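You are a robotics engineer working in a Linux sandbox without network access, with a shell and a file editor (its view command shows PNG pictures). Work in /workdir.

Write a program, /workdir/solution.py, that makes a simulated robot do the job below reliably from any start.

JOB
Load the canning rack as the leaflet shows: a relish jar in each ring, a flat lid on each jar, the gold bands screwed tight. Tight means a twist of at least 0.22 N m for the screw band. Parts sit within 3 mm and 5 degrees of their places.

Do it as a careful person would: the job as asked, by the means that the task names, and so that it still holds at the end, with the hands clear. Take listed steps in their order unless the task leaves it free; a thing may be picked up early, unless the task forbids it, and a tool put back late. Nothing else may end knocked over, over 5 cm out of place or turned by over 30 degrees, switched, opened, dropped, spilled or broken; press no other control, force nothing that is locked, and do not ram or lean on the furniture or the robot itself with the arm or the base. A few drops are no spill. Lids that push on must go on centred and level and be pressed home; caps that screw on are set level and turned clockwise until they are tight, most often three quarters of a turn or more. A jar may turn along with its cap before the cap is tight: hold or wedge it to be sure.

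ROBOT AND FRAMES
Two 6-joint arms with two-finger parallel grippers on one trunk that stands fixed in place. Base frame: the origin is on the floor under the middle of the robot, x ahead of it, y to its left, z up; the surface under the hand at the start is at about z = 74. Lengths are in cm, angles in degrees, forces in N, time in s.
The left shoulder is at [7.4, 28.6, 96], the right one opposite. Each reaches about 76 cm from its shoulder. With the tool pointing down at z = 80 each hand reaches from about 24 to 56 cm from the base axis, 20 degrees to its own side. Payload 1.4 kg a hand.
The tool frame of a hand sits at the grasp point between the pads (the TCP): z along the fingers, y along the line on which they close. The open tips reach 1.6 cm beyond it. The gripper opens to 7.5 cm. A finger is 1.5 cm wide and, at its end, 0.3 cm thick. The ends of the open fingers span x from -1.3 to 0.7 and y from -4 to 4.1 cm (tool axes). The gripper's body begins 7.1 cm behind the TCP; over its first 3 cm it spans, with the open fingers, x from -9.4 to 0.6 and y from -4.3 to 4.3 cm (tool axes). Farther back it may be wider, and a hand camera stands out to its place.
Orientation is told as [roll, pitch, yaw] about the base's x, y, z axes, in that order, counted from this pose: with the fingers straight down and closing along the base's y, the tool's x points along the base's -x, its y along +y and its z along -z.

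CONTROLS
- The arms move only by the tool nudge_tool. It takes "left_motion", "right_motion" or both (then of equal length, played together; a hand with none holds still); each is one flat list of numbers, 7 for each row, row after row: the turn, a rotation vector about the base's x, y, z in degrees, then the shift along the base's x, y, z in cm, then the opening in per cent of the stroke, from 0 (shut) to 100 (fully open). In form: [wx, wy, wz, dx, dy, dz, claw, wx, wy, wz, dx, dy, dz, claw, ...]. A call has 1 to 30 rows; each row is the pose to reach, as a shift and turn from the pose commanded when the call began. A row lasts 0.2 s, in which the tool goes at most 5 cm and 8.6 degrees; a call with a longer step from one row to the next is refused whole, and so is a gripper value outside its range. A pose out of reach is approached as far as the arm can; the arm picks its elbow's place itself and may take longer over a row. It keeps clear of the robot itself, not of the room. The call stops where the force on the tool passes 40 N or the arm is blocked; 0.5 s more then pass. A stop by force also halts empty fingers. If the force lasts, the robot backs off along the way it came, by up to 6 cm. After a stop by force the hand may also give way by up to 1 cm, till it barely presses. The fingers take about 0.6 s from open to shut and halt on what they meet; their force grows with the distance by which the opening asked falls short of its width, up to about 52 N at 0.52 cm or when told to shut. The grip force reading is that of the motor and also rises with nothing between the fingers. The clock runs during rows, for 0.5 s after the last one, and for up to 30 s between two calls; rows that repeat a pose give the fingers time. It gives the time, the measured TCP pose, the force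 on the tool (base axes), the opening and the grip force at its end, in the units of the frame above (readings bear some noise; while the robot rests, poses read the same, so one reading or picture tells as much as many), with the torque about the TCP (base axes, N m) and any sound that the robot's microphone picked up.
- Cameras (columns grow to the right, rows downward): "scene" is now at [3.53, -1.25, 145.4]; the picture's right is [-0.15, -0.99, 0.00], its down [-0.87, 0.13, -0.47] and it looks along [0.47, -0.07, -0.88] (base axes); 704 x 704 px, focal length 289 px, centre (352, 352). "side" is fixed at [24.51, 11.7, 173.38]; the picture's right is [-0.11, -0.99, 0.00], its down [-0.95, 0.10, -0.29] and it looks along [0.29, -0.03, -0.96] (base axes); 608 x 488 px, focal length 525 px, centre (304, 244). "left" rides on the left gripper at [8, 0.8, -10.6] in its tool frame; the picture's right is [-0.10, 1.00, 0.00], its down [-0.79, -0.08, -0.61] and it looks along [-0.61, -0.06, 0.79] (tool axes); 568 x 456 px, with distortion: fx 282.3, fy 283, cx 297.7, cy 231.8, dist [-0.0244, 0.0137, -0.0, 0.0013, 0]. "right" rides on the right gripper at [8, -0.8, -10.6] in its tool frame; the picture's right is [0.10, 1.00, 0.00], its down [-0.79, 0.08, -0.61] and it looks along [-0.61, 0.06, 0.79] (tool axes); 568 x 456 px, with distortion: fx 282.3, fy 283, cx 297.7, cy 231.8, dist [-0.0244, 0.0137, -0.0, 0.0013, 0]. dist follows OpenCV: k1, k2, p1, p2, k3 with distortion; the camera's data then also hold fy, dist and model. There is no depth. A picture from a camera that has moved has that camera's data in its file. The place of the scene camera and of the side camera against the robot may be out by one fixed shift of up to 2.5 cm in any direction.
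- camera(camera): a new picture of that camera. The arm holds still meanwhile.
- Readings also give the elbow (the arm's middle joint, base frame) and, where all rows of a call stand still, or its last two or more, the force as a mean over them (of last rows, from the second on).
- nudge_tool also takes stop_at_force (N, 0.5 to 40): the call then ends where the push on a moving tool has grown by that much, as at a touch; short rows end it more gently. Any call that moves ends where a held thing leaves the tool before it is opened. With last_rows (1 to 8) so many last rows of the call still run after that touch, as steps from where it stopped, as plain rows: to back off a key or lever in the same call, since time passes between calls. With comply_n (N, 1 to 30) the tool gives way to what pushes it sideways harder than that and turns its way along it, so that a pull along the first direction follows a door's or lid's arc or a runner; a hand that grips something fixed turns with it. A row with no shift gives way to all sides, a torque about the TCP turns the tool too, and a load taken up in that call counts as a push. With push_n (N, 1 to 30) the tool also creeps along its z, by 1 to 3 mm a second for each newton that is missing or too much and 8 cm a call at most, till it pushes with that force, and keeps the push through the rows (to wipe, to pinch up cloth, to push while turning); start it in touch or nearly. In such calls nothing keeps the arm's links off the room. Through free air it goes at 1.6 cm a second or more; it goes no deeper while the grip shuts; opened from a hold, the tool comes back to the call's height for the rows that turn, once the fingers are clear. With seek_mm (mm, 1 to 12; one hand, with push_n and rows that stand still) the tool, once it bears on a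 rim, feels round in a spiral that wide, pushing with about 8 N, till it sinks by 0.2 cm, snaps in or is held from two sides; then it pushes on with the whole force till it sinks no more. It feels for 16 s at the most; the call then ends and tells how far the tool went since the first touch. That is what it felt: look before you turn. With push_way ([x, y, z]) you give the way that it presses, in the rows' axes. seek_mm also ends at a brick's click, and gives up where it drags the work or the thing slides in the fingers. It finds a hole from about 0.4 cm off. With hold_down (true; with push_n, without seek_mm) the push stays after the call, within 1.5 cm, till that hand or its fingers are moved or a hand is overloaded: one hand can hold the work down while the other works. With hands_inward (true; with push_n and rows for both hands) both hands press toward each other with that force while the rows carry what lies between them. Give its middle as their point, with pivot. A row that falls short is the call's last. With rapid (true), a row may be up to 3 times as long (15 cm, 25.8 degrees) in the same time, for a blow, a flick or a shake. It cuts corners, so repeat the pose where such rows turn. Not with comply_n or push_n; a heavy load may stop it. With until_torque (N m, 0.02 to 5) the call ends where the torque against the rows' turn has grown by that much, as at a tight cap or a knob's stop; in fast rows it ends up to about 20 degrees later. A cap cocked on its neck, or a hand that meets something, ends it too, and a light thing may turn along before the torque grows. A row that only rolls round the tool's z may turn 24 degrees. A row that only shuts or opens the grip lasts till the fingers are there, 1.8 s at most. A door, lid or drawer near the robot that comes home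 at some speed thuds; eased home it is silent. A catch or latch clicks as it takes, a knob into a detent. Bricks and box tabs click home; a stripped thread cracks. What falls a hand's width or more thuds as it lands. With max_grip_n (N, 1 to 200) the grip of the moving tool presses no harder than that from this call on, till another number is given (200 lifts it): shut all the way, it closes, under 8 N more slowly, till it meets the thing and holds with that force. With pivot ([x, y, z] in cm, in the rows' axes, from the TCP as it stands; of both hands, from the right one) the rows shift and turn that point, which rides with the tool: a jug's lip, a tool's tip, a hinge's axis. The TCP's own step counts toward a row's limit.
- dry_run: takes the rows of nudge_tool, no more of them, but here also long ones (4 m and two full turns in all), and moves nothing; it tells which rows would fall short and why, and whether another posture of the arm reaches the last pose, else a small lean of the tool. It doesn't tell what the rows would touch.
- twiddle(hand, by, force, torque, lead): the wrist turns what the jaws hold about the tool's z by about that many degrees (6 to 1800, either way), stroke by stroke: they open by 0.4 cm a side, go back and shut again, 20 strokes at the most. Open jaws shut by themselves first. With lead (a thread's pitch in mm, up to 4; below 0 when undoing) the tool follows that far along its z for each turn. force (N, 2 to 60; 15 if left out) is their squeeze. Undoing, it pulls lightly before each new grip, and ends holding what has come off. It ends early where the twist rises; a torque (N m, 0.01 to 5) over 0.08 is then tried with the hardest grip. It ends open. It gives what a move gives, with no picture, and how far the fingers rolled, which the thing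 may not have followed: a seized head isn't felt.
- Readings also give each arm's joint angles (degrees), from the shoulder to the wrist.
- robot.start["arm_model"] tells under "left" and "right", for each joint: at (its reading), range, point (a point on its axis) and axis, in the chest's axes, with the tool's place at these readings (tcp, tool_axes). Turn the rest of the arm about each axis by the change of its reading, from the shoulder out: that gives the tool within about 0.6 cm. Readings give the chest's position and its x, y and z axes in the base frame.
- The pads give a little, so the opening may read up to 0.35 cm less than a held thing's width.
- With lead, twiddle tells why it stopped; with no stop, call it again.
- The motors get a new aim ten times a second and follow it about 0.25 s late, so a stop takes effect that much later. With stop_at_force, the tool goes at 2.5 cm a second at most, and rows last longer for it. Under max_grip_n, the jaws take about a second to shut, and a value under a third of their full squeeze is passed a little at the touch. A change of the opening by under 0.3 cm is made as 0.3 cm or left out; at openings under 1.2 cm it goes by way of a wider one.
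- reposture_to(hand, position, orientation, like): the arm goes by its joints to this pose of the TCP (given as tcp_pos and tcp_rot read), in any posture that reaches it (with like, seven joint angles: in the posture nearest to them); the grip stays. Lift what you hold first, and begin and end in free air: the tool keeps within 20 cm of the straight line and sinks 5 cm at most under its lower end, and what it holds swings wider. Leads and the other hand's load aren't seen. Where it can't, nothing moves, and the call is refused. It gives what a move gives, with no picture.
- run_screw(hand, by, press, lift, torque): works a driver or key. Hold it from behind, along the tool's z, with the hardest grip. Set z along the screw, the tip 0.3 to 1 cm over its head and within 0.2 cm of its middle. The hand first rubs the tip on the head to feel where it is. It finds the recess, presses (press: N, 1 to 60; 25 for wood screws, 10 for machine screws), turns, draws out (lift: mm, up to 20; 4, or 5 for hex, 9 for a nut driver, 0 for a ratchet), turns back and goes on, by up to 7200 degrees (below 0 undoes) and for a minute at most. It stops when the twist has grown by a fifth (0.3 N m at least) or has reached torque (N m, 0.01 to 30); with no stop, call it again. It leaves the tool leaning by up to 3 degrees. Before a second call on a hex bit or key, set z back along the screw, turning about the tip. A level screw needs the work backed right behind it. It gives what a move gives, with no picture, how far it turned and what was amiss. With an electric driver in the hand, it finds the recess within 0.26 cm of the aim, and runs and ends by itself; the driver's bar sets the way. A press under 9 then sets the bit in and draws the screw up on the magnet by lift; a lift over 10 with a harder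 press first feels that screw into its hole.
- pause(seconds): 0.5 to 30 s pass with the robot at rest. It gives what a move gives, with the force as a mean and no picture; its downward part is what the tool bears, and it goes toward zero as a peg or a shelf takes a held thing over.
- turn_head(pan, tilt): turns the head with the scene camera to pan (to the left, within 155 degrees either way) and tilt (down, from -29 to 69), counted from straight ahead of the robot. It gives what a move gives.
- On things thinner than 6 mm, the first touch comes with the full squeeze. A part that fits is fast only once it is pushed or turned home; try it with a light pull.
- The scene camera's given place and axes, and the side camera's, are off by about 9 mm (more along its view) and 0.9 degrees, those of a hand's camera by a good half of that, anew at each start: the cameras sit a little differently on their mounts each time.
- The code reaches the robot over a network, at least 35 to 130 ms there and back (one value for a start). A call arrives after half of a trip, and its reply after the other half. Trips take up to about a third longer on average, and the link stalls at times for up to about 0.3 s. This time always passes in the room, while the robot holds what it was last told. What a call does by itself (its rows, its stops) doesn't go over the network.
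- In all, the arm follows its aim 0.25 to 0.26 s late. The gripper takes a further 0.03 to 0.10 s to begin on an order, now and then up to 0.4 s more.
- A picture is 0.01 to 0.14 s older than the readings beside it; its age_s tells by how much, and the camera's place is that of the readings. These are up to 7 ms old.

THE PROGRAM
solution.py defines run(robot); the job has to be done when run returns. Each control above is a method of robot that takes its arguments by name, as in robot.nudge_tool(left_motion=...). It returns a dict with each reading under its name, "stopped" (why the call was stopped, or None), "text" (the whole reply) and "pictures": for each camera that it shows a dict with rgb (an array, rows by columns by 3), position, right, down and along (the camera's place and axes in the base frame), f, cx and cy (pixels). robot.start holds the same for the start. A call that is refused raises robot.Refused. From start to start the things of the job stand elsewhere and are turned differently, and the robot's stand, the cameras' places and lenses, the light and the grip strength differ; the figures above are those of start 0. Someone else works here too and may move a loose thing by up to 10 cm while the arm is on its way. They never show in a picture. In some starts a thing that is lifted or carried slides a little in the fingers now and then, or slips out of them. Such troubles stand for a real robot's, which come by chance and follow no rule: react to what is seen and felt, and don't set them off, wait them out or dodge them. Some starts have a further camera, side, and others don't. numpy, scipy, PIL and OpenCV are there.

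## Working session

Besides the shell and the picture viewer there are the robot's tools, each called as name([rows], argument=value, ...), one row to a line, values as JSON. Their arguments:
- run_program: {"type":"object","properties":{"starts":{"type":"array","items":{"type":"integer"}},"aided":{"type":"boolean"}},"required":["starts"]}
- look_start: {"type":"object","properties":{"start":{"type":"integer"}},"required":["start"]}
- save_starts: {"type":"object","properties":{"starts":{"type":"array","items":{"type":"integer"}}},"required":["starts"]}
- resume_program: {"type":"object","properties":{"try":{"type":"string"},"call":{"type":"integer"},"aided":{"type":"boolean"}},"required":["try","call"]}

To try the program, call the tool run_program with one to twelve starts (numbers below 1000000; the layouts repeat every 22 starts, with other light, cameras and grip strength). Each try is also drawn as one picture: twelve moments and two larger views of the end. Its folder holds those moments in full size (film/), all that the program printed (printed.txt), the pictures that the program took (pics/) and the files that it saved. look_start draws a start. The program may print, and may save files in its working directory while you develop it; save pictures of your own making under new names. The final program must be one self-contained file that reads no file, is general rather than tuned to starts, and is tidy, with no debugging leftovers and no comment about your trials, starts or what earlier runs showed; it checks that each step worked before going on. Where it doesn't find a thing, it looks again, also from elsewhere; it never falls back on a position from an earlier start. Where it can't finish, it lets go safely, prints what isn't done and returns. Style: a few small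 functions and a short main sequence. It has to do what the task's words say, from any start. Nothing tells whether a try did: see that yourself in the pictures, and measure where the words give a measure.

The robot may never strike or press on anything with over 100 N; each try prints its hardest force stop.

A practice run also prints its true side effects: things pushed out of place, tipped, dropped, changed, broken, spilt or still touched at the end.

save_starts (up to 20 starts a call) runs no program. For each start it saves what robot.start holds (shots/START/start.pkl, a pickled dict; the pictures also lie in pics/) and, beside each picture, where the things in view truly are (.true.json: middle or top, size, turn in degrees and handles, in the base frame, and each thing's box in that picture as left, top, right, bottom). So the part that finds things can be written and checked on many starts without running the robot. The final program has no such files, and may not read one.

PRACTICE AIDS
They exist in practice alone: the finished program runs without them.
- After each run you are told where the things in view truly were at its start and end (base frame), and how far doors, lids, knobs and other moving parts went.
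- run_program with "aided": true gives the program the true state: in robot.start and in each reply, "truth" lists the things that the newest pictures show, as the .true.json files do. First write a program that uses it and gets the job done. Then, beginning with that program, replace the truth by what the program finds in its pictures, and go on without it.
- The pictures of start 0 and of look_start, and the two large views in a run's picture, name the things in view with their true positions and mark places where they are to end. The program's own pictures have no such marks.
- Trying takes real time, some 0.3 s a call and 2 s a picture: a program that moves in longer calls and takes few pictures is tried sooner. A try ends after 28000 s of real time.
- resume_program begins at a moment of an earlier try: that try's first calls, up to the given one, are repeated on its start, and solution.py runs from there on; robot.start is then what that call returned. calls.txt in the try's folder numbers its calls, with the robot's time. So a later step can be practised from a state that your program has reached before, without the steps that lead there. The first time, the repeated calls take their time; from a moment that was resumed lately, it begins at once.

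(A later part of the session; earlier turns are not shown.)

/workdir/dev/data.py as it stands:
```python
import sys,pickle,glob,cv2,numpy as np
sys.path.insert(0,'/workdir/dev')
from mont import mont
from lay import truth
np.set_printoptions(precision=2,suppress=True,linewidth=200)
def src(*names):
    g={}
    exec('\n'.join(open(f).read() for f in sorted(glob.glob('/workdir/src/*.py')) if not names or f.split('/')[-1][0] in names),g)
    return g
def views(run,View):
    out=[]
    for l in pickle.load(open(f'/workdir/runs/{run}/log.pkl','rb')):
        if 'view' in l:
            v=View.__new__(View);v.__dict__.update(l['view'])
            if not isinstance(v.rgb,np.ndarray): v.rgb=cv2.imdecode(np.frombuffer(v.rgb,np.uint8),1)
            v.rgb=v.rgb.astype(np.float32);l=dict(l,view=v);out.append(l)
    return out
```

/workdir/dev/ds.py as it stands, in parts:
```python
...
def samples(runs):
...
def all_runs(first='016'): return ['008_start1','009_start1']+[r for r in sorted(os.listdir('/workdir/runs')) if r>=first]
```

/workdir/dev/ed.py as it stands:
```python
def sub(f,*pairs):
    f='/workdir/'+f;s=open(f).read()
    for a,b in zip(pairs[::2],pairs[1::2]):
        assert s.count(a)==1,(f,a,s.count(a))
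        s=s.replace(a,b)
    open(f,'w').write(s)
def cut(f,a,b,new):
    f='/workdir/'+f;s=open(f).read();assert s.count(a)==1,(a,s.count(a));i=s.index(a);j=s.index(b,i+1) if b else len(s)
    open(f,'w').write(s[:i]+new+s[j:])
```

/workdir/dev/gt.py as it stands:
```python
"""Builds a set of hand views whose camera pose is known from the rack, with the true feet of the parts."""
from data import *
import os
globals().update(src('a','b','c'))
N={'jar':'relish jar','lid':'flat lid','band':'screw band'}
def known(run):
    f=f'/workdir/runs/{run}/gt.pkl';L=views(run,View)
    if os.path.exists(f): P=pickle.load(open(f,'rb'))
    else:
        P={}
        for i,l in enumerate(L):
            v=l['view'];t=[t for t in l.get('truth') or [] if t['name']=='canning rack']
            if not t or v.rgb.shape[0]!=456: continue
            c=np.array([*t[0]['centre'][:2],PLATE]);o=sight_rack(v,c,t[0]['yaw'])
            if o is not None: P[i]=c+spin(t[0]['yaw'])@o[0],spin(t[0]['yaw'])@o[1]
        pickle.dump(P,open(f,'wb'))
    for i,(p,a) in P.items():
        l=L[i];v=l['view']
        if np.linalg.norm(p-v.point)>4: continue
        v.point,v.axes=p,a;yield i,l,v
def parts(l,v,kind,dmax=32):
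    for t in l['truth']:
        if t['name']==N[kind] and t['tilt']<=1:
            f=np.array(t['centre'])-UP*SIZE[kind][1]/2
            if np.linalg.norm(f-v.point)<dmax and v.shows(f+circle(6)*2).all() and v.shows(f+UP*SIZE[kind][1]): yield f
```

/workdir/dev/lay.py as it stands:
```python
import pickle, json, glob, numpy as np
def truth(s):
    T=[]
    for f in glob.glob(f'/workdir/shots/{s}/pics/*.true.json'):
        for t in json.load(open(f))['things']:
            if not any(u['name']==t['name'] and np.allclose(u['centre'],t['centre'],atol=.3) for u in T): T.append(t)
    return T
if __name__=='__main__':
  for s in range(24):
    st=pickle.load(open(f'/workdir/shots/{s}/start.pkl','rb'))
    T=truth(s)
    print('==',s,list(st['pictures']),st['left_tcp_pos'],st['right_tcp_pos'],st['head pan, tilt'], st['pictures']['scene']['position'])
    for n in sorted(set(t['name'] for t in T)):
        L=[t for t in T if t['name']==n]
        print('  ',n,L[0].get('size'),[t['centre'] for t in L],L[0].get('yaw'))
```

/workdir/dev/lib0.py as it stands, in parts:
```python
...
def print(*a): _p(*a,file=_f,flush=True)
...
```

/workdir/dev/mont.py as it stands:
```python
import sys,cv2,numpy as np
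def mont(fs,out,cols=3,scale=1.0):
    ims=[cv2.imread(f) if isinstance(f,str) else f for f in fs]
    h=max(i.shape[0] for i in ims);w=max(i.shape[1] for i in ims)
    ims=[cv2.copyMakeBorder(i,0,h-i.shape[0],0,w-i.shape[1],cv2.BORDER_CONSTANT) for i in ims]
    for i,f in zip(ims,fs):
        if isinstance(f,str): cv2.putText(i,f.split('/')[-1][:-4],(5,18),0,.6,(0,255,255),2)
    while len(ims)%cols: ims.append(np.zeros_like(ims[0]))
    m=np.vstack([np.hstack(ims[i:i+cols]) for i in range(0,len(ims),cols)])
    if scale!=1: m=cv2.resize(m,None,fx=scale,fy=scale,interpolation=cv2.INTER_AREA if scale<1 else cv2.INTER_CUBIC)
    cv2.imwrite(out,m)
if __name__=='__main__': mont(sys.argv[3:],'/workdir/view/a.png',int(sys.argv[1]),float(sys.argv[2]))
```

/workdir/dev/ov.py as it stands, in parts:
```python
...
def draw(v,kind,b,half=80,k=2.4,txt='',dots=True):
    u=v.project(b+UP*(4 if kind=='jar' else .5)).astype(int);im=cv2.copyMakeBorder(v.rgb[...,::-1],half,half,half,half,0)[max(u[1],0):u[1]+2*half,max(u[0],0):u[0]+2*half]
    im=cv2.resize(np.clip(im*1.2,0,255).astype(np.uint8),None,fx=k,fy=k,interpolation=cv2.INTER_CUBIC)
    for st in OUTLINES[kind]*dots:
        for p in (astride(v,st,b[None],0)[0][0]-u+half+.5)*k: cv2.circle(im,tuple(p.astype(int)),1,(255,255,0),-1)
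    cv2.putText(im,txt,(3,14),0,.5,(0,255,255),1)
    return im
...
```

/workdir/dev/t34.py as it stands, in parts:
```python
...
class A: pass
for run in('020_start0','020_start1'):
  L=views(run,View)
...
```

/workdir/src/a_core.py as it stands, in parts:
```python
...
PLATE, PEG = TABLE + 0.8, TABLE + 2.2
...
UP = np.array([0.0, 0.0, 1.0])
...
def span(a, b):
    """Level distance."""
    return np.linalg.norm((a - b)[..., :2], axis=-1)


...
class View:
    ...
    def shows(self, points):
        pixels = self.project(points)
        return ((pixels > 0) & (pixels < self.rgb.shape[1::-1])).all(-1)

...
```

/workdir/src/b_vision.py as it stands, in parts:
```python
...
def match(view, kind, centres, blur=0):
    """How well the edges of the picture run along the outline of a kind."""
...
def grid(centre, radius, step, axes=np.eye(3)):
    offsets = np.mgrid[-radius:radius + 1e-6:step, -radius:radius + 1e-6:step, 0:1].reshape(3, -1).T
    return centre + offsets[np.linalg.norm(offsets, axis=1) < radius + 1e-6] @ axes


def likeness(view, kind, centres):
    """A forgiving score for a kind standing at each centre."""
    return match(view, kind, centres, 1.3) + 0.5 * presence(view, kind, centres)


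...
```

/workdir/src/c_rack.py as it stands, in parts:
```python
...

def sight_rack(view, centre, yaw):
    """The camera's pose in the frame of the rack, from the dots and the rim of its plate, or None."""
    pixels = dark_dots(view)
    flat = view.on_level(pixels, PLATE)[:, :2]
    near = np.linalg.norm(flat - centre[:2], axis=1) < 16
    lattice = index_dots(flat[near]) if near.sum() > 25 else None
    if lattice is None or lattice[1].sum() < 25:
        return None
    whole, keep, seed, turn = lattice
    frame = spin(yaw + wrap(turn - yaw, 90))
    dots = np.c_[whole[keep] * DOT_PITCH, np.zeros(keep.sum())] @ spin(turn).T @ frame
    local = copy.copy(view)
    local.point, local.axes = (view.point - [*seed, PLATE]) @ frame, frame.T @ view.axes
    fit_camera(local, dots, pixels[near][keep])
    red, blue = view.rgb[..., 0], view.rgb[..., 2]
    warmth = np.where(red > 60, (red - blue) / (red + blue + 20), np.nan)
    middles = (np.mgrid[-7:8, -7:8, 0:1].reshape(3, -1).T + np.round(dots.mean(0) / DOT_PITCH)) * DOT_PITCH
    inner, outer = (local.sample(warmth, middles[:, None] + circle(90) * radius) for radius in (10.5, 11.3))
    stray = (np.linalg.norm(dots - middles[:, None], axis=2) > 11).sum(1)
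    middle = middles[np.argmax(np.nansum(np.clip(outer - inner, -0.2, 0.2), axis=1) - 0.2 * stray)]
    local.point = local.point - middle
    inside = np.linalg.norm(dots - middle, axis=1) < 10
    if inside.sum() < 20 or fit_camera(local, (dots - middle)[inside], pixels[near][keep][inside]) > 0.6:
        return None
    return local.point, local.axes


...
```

View /workdir/view/a.png

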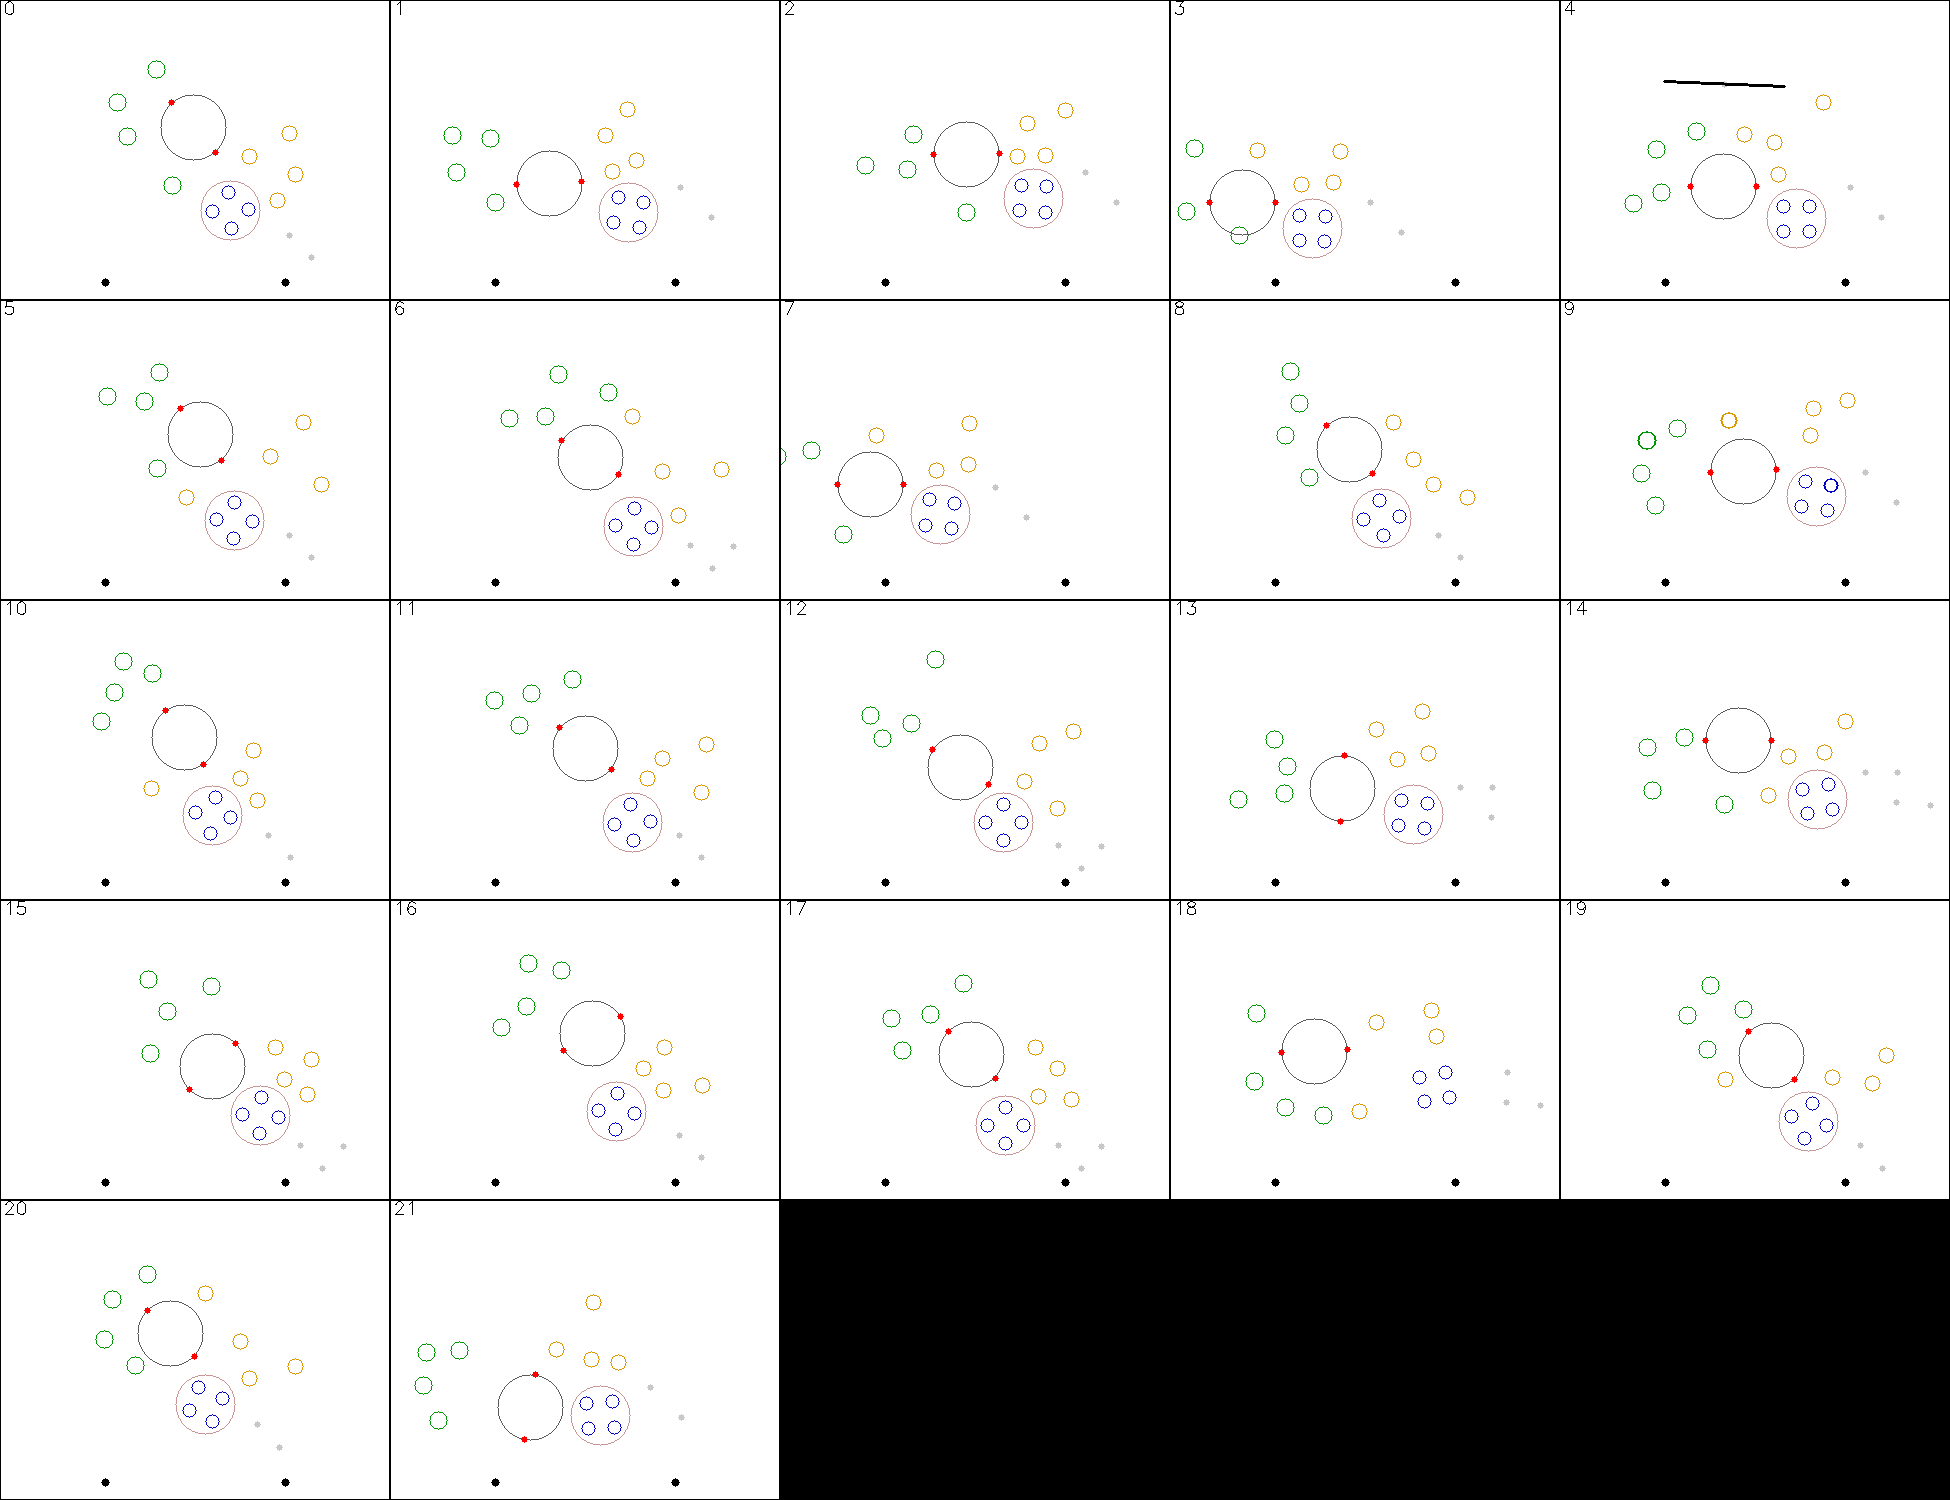

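```bash
cd /workdir/dev; cat > t38.py <<'E'
from data import *
import os
G=src();globals().update(G)
code=open('/workdir/src/c_rack.py').read().replace('    middle = middles[np.argmax(','    DBG[:]=middles,np.nansum(np.clip(outer - inner, -0.2, 0.2), axis=1),stray,(centre-[*seed,PLATE])@frame,(view.point-[*seed,PLATE])@frame-local.point\n    middle = middles[np.argmax(')
G['DBG']=DBG=[];exec(code,G)
for run in ['020_start0','020_start1','021_start0','021_start1','021_start13']:
    for i,l in enumerate(views(run,View)):
        if not l.get('rack') or 'read' not in l['view'].__dict__: continue
        v=l['view'];c,y,held=l['rack'];DBG[:]=[]
        s=G['sight_rack'](v,c,y)
        if not s: continue
        M,rim,stray,exp,d=DBG;sc=rim-.2*stray;o=np.argsort(-sc);fr=v.axes@s[1].T;e=v.point-fr@s[0]-c
        near=np.argmin(span(M,exp))
        print(run,i,l['tag'],held,'moved',e[:2],'best %.1f second %.1f prior %.1f d %.2f'%(sc[o[0]],sc[o[1]],sc[near],span(M[near],exp)),'<<<' if near!=o[0] else '')
E
python3 t38.py | cut -c1-140 | awk 'NR%3==0 || /<<</'
```

```text
020_start0 14 pick_up [0, 0, 0, 0] moved [-0.07 -0.19] best 6.7 second 4.3 prior 4.3 d 0.58 <<<
020_start0 15 bring_over [0, 0, 0, 0] moved [0.11 0.01] best 5.1 second 1.1 prior 5.1 d 0.33 
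020_start0 18 pick_up [0, 0, 0, 1] moved [-0.23 -0.11] best 5.0 second 2.2 prior 5.0 d 0.36 
020_start0 23 bring_over [1, 0, 0, 1] moved [ 0.26 -0.24] best 4.3 second 1.4 prior 4.3 d 0.42 
020_start0 27 find_again [1, 0, 1, 1] moved [-0.22 -0.03] best 3.9 second 1.1 prior 3.9 d 0.28 
020_start0 30 bring_over [1, 0, 1, 1] moved [0.1  0.11] best 5.2 second 1.7 prior 5.2 d 0.32 
020_start0 33 pick_up [1, 0, 1, 1] moved [-0.05 -0.03] best 5.7 second 2.9 prior 5.7 d 0.28 
020_start0 38 find_again [1, 1, 1, 1] moved [-0.21  0.1 ] best 6.8 second 2.2 prior 6.8 d 0.70 
020_start1 14 pick_up [0, 0, 0, 0] moved [-0.01 -0.02] best 5.4 second 2.4 prior 5.4 d 0.25 
020_start1 21 bring_over [1, 0, 1, 0] moved [-0.02  0.04] best 4.7 second 2.3 prior 4.7 d 0.05 
020_start1 28 seat_lid [1, 1, 1, 1] moved [-0.02 -0.08] best 7.1 second 2.3 prior 7.1 d 0.10 
020_start1 36 seat_lid [2, 2, 1, 1] moved [ 0.1  -0.09] best 3.8 second 2.8 prior 3.8 d 0.11 
021_start0 14 pick_up [0, 0, 0, 0] moved [-0.21 -0.  ] best 6.6 second 3.9 prior 6.6 d 0.56 
021_start0 16 bring_over [0, 0, 0, 0] moved [0.3  0.24] best 4.5 second 1.2 prior -1.2 d 0.65 <<<
021_start0 17 find_again [0, 0, 0, 1] moved [-0.19 -0.25] best 5.5 second 1.1 prior 5.5 d 0.31 
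021_start0 22 bring_over [1, 0, 0, 1] moved [ 0.06 -0.05] best 4.2 second 1.7 prior 4.2 d 0.11 
021_start0 26 pick_up [1, 0, 1, 1] moved [-0.18  0.17] best 3.0 second 2.0 prior 3.0 d 0.40 
021_start1 13 find_again [0, 0, 0, 0] moved [0.02 0.05] best 9.8 second 3.3 prior 9.8 d 0.24 
021_start1 18 bring_over [0, 0, 1, 0] moved [-0.04  0.1 ] best 4.1 second 3.3 prior 4.1 d 0.11 
021_start1 30 bring_over [1, 1, 1, 1] moved [0.03 0.18] best 3.9 second 2.9 prior 3.9 d 0.16 
021_start1 35 seat_lid [2, 1, 1, 1] moved [-0.09 -0.1 ] best 4.9 second 2.4 prior 4.9 d 0.15 
021_start1 43 seat_lid [2, 2, 2, 1] moved [-0.13 -0.08] best 2.0 second 1.2 prior 2.0 d 0.14 
021_start1 52 bring_over [2, 2, 2, 2] moved [ 0.   -0.03] best 3.2 second 2.6 prior 3.2 d 0.07 
021_start1 57 seat_band [3, 2, 2, 2] moved [ 0.15 -0.04] best 5.2 second 2.4 prior 5.2 d 0.31 
021_start13 17 pick_up [0, 1, 0, 0] moved [0.08 0.15] best 5.4 second 1.7 prior 5.4 d 0.40 
021_start13 20 pick_up [1, 1, 0, 0] moved [0.05 0.11] best 4.0 second 2.1 prior 4.0 d 0.36 
021_start13 27 bring_over [1, 1, 1, 1] moved [0.08 0.52] best 4.3 second 1.6 prior 4.3 d 0.56 
021_start13 32 seat_lid [2, 1, 1, 1] moved [ 0.06 -0.17] best 5.8 second 2.2 prior 5.8 d 0.18 
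021_start13 36 seat_lid [2, 2, 1, 1] moved [ 0.1  -0.07] best 7.2 second 2.5 prior 7.2 d 0.16 
021_start13 44 seat_band [2, 2, 2, 2] moved [-0.2  -0.23] best 4.4 second 2.4 prior 4.4 d 0.43 
021_start13 51 bring_over [3, 3, 2, 2] moved [-2.85  0.13] best 3.9 second 3.3 prior 3.3 d 0.15 <<<
021_start13 52 find_again [3, 3, 2, 2] moved [ 2.85 -0.19] best 4.9 second 2.7 prior -2.5 d 0.12 <<<
021_start13 53 pick_up [3, 3, 2, 2] moved [ 3.06 -0.34] best 5.1 second 2.6 prior -2.7 d 0.35 <<<
021_start13 54 bring_over [3, 3, 2, 2] moved [-0.08  0.04] best 4.0 second 3.9 prior 4.0 d 0.10 
```

```bash
cd /workdir/dev; grep -n "fit#39\|sight#39\|sight#3[0-9]" ../runs/021_start13/out.txt; python3 - <<'E'
from ov import *
ims=[]
for run,i in(('021_start13',39),('021_start0',30),('021_start1',42),('021_start1',34)):
    l=views(run,View)[i];v=l['view']
    for f in l['fits'][1:]: ims.append(draw(v,f[0],f[4],half=100,k=2.3,txt=f'{i} {f[5]:.2f}'))
mont(ims,'/workdir/view/a.png',4)
E
```

```text
94:175    sight#31 True err [ 0.69 -0.91  0.01] -2.0
109:203    sight#35 True err [ 0.48 -1.09 -0.12] -2.1
122:233    fit#39 lid moved [0.05 0.15 0.11] s0.71 err [ 0.68 -1.09  0.08] t0
123:233    fit#39 lid moved [-0.01 -0.    0.01] s0.71 err [ 0.67 -1.09  0.08] t0
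124:233    sight#39 True err [ 0.79 -0.91 -0.01] -1.8
125:233    fit#39 jar moved [0.49 0.35 0.02] s0.39 err [ 1.05 -0.52  0.01] t0
```

View /workdir/view/a.png

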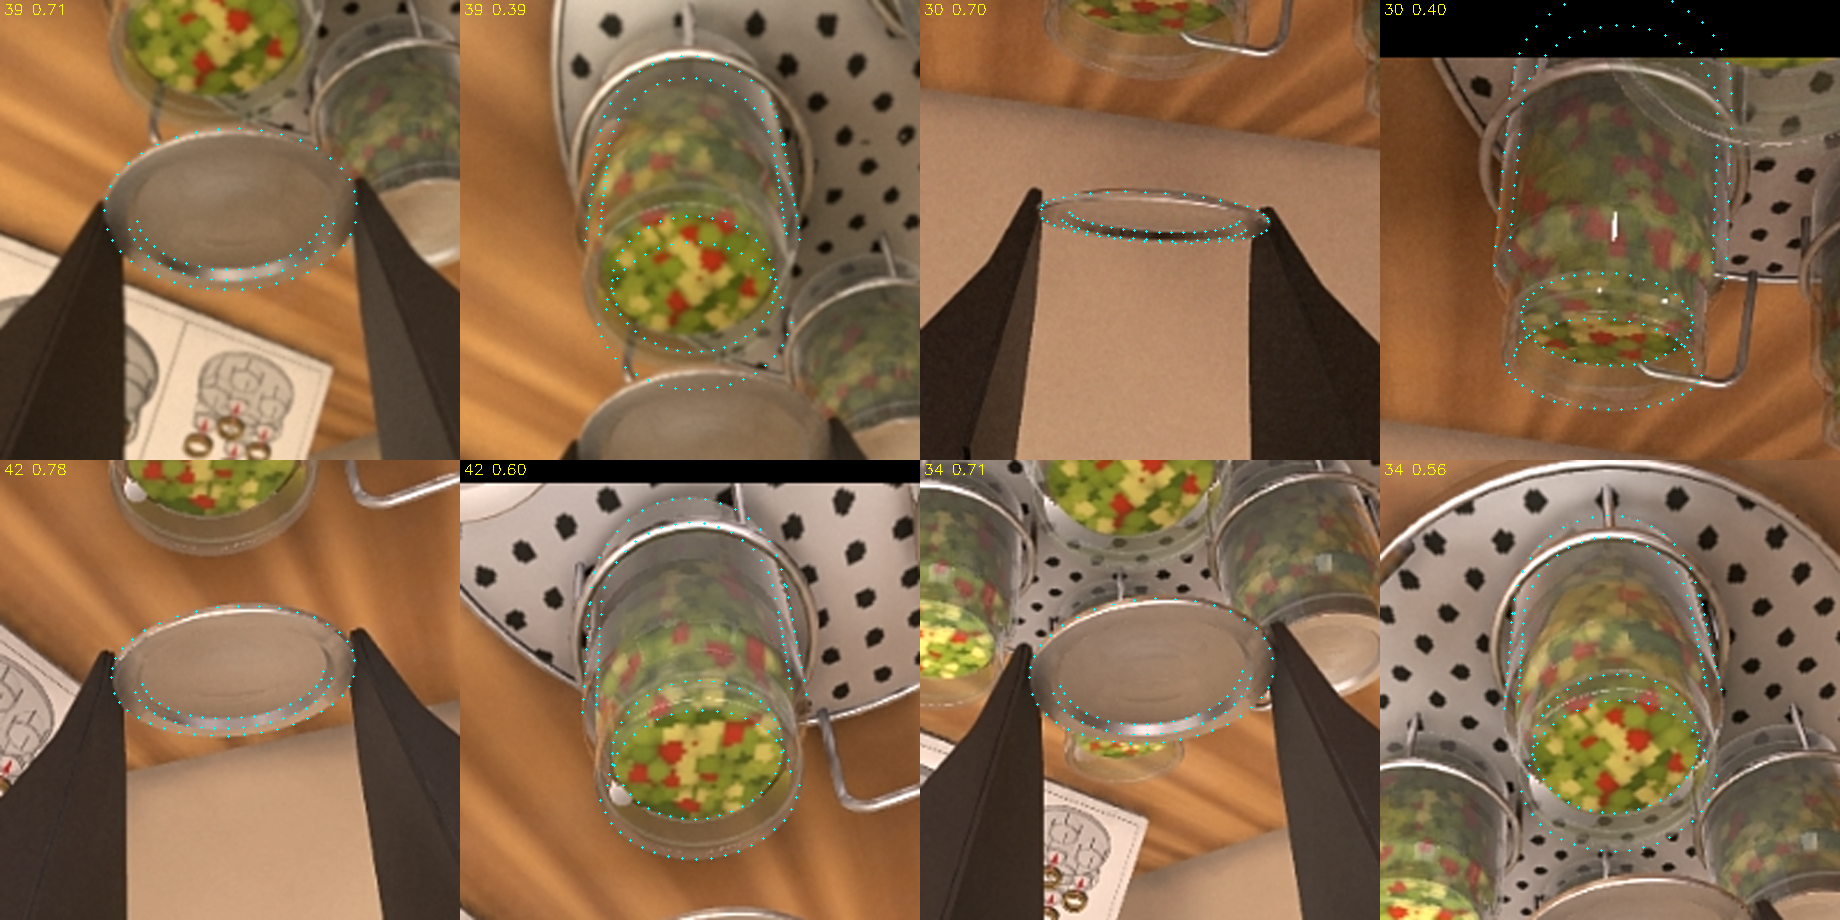

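```bash
cd /workdir/dev; cat t27.py; cat > t39.py <<'E'
from ds import *
G=src();globals().update(G);old=fit
S=samples(all_runs('020'));print(len(S))
import importlib
from ed import *
new='''def polish(view, kind, best, guess, spread):
    """Climbs from best to where the outline matches most sharply, without straying far from guess."""
    ray = (best - view.point) / np.linalg.norm(best - view.point)
    across = np.cross(ray, UP) / np.linalg.norm(ray[:2])
    steps = np.mgrid[-2:3, -2:3, -2:3].reshape(3, -1).T @ [3 * ray, across, np.cross(ray, across)]
    for step, blur in ((0.08, 1), (0.05, 0.7), (0.03, 0), (0.02, 0)):
        centres = best + steps * step
        scores = match(view, kind, centres, blur) - 0.01 * (((centres - guess) / spread) ** 2).sum(1)
        weights = np.exp((scores - scores.max()) / 0.005)
        best = weights @ centres / weights.sum()
    return best, scores.max()


def fit(view, kind, guess, radius, doubt=0.3):
    """The foot of a part within radius of guess, whose height is in doubt by so much, and how clearly it shows."""
    centres, found = grid(guess, radius, 0.15), []
    scores = likeness(view, kind, centres)
    for _ in range(4):
        best = centres[np.argmax(scores)]
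        scores[span(centres, best) < 0.35] = -1
        found.append(polish(view, kind, best, guess, [radius, radius, doubt]))
    return max(found, key=lambda pair: pair[1])


'''
exec(new,G);rng=np.random.default_rng(0);R=collections.defaultdict(list)
for k,h,run,i,v,f in S:
    g=f+rng.normal(size=3)*[.3,.3,.08];t0=time.time() if 0 else 0
    a,b=old(v,k,g,1.5,.2),G['fit'](v,k,g,1.5,.2);R[k,h].append((span(a[0],f),span(b[0],f),a[1],b[1]))
    if max(R[k,h][-1][:2])>.3: print(k,h,run,i,np.array(R[k,h][-1]),f)
for k,r in R.items(): r=np.array(r);print(k,len(r),np.percentile(r,[10,50,90],axis=0).T.ravel())
open('/tmp/newfit.txt','w').write(new)
E
python3 t39.py
```

```text
from ds import *
import time
G=src('a','b','c');S=[s for s in samples(all_runs()) if not(s[0]=='lid' and s[2].startswith('009'))];rng=np.random.default_rng(0)
for k in N:
  for g in('held','free'):
    E=[];t0=time.time()
    for kk,gg,run,i,v,f in S:
        if (kk,gg)!=(k,g): continue
        b,s=G['fit'](v,k,f+rng.normal(0,[.4,.4,.15]),1.5,.6);d=(f-v.point)/np.linalg.norm(f-v.point);a=np.cross(UP,d);a/=np.linalg.norm(a)
        E.append([(b-f)@d,(b-f)@a,(b-f)@np.cross(d,a),s,np.linalg.norm(f-v.point)])
        if np.linalg.norm(b-f)>.45: print('   bad',run,i,np.array(E[-1]))
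    if E: E=np.array(E);print(k,g,len(E),'med',np.median(E,0),'mad',1.5*np.median(abs(E-np.median(E,0)),0),'min',E[:,3].min().round(2),round((time.time()-t0)/len(E),2))
148
lid held 008_start1 17 [0.32 0.08 0.8  0.88] [34.6   6.9  83.75]
lid held 008_start1 19 [0.83 0.03 0.54 0.87] [34.5   6.9  82.85]
lid free 008_start1 27 [0.54 0.04 0.26 0.33] [33.6   8.1  82.45]
lid held 008_start1 28 [1.41 0.04 0.18 0.42] [33.6   8.1  82.45]
lid held 009_start1 0 [1.55 1.55 0.34 0.32] [33.6   8.1  82.45]
lid held 009_start1 1 [1.15 0.64 0.37 0.36] [33.6   8.1  82.45]
lid held 009_start1 2 [1.34 0.97 0.27 0.29] [33.6   8.1  82.45]
jar free 020_start0 14 [0.33 0.33 0.56 0.56] [38.2  7.5 74. ]
jar free 020_start0 19 [2.03 2.12 0.09 0.1 ] [64.4  0.2 74.8]
jar free 021_start0 19 [0.92 1.32 0.03 0.04] [64.6  0.2 74.8]
jar free 021_start0 27 [0.93 1.54 0.12 0.14] [57.7 -6.4 74.8]
lid free 021_start1 46 [0.47 0.06 0.32 0.41] [34.4  16.6  82.45]
lid free 021_start1 49 [0.44 0.05 0.27 0.37] [34.4  16.6  82.45]
lid free 021_start1 52 [0.38 0.07 0.44 0.52] [34.4  16.6  82.45]
jar free 021_start13 31 [0.56 0.09 0.38 0.56] [32.9 12.4 74.8]
lid free 021_start13 51 [2.2  2.2  0.49 0.47] [32.3   3.   82.45]
lid free 021_start13 54 [2.21 2.16 0.35 0.34] [32.2   3.   82.45]
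('jar', 'free') 43 [0.03 0.15 0.32 0.03 0.14 0.29 0.18 0.56 0.61 0.18 0.56 0.6 ]
('jar', 'held') 34 [0.01 0.06 0.16 0.01 0.06 0.16 0.49 0.55 0.62 0.49 0.54 0.62]
('lid', 'held') 19 [0.07 0.14 1.35 0.03 0.08 0.71 0.33 0.71 0.86 0.36 0.74 0.88]
('lid', 'free') 20 [0.04 0.12 0.71 0.04 0.08 0.34 0.31 0.86 0.91 0.36 0.85 0.9 ]
('band', 'held') 30 [0.05 0.11 0.16 0.05 0.1  0.16 0.77 0.82 0.88 0.77 0.81 0.87]
('band', 'free') 2 [0.17 0.18 0.18 0.17 0.18 0.18 0.85 0.86 0.87 0.85 0.86 0.87]
```

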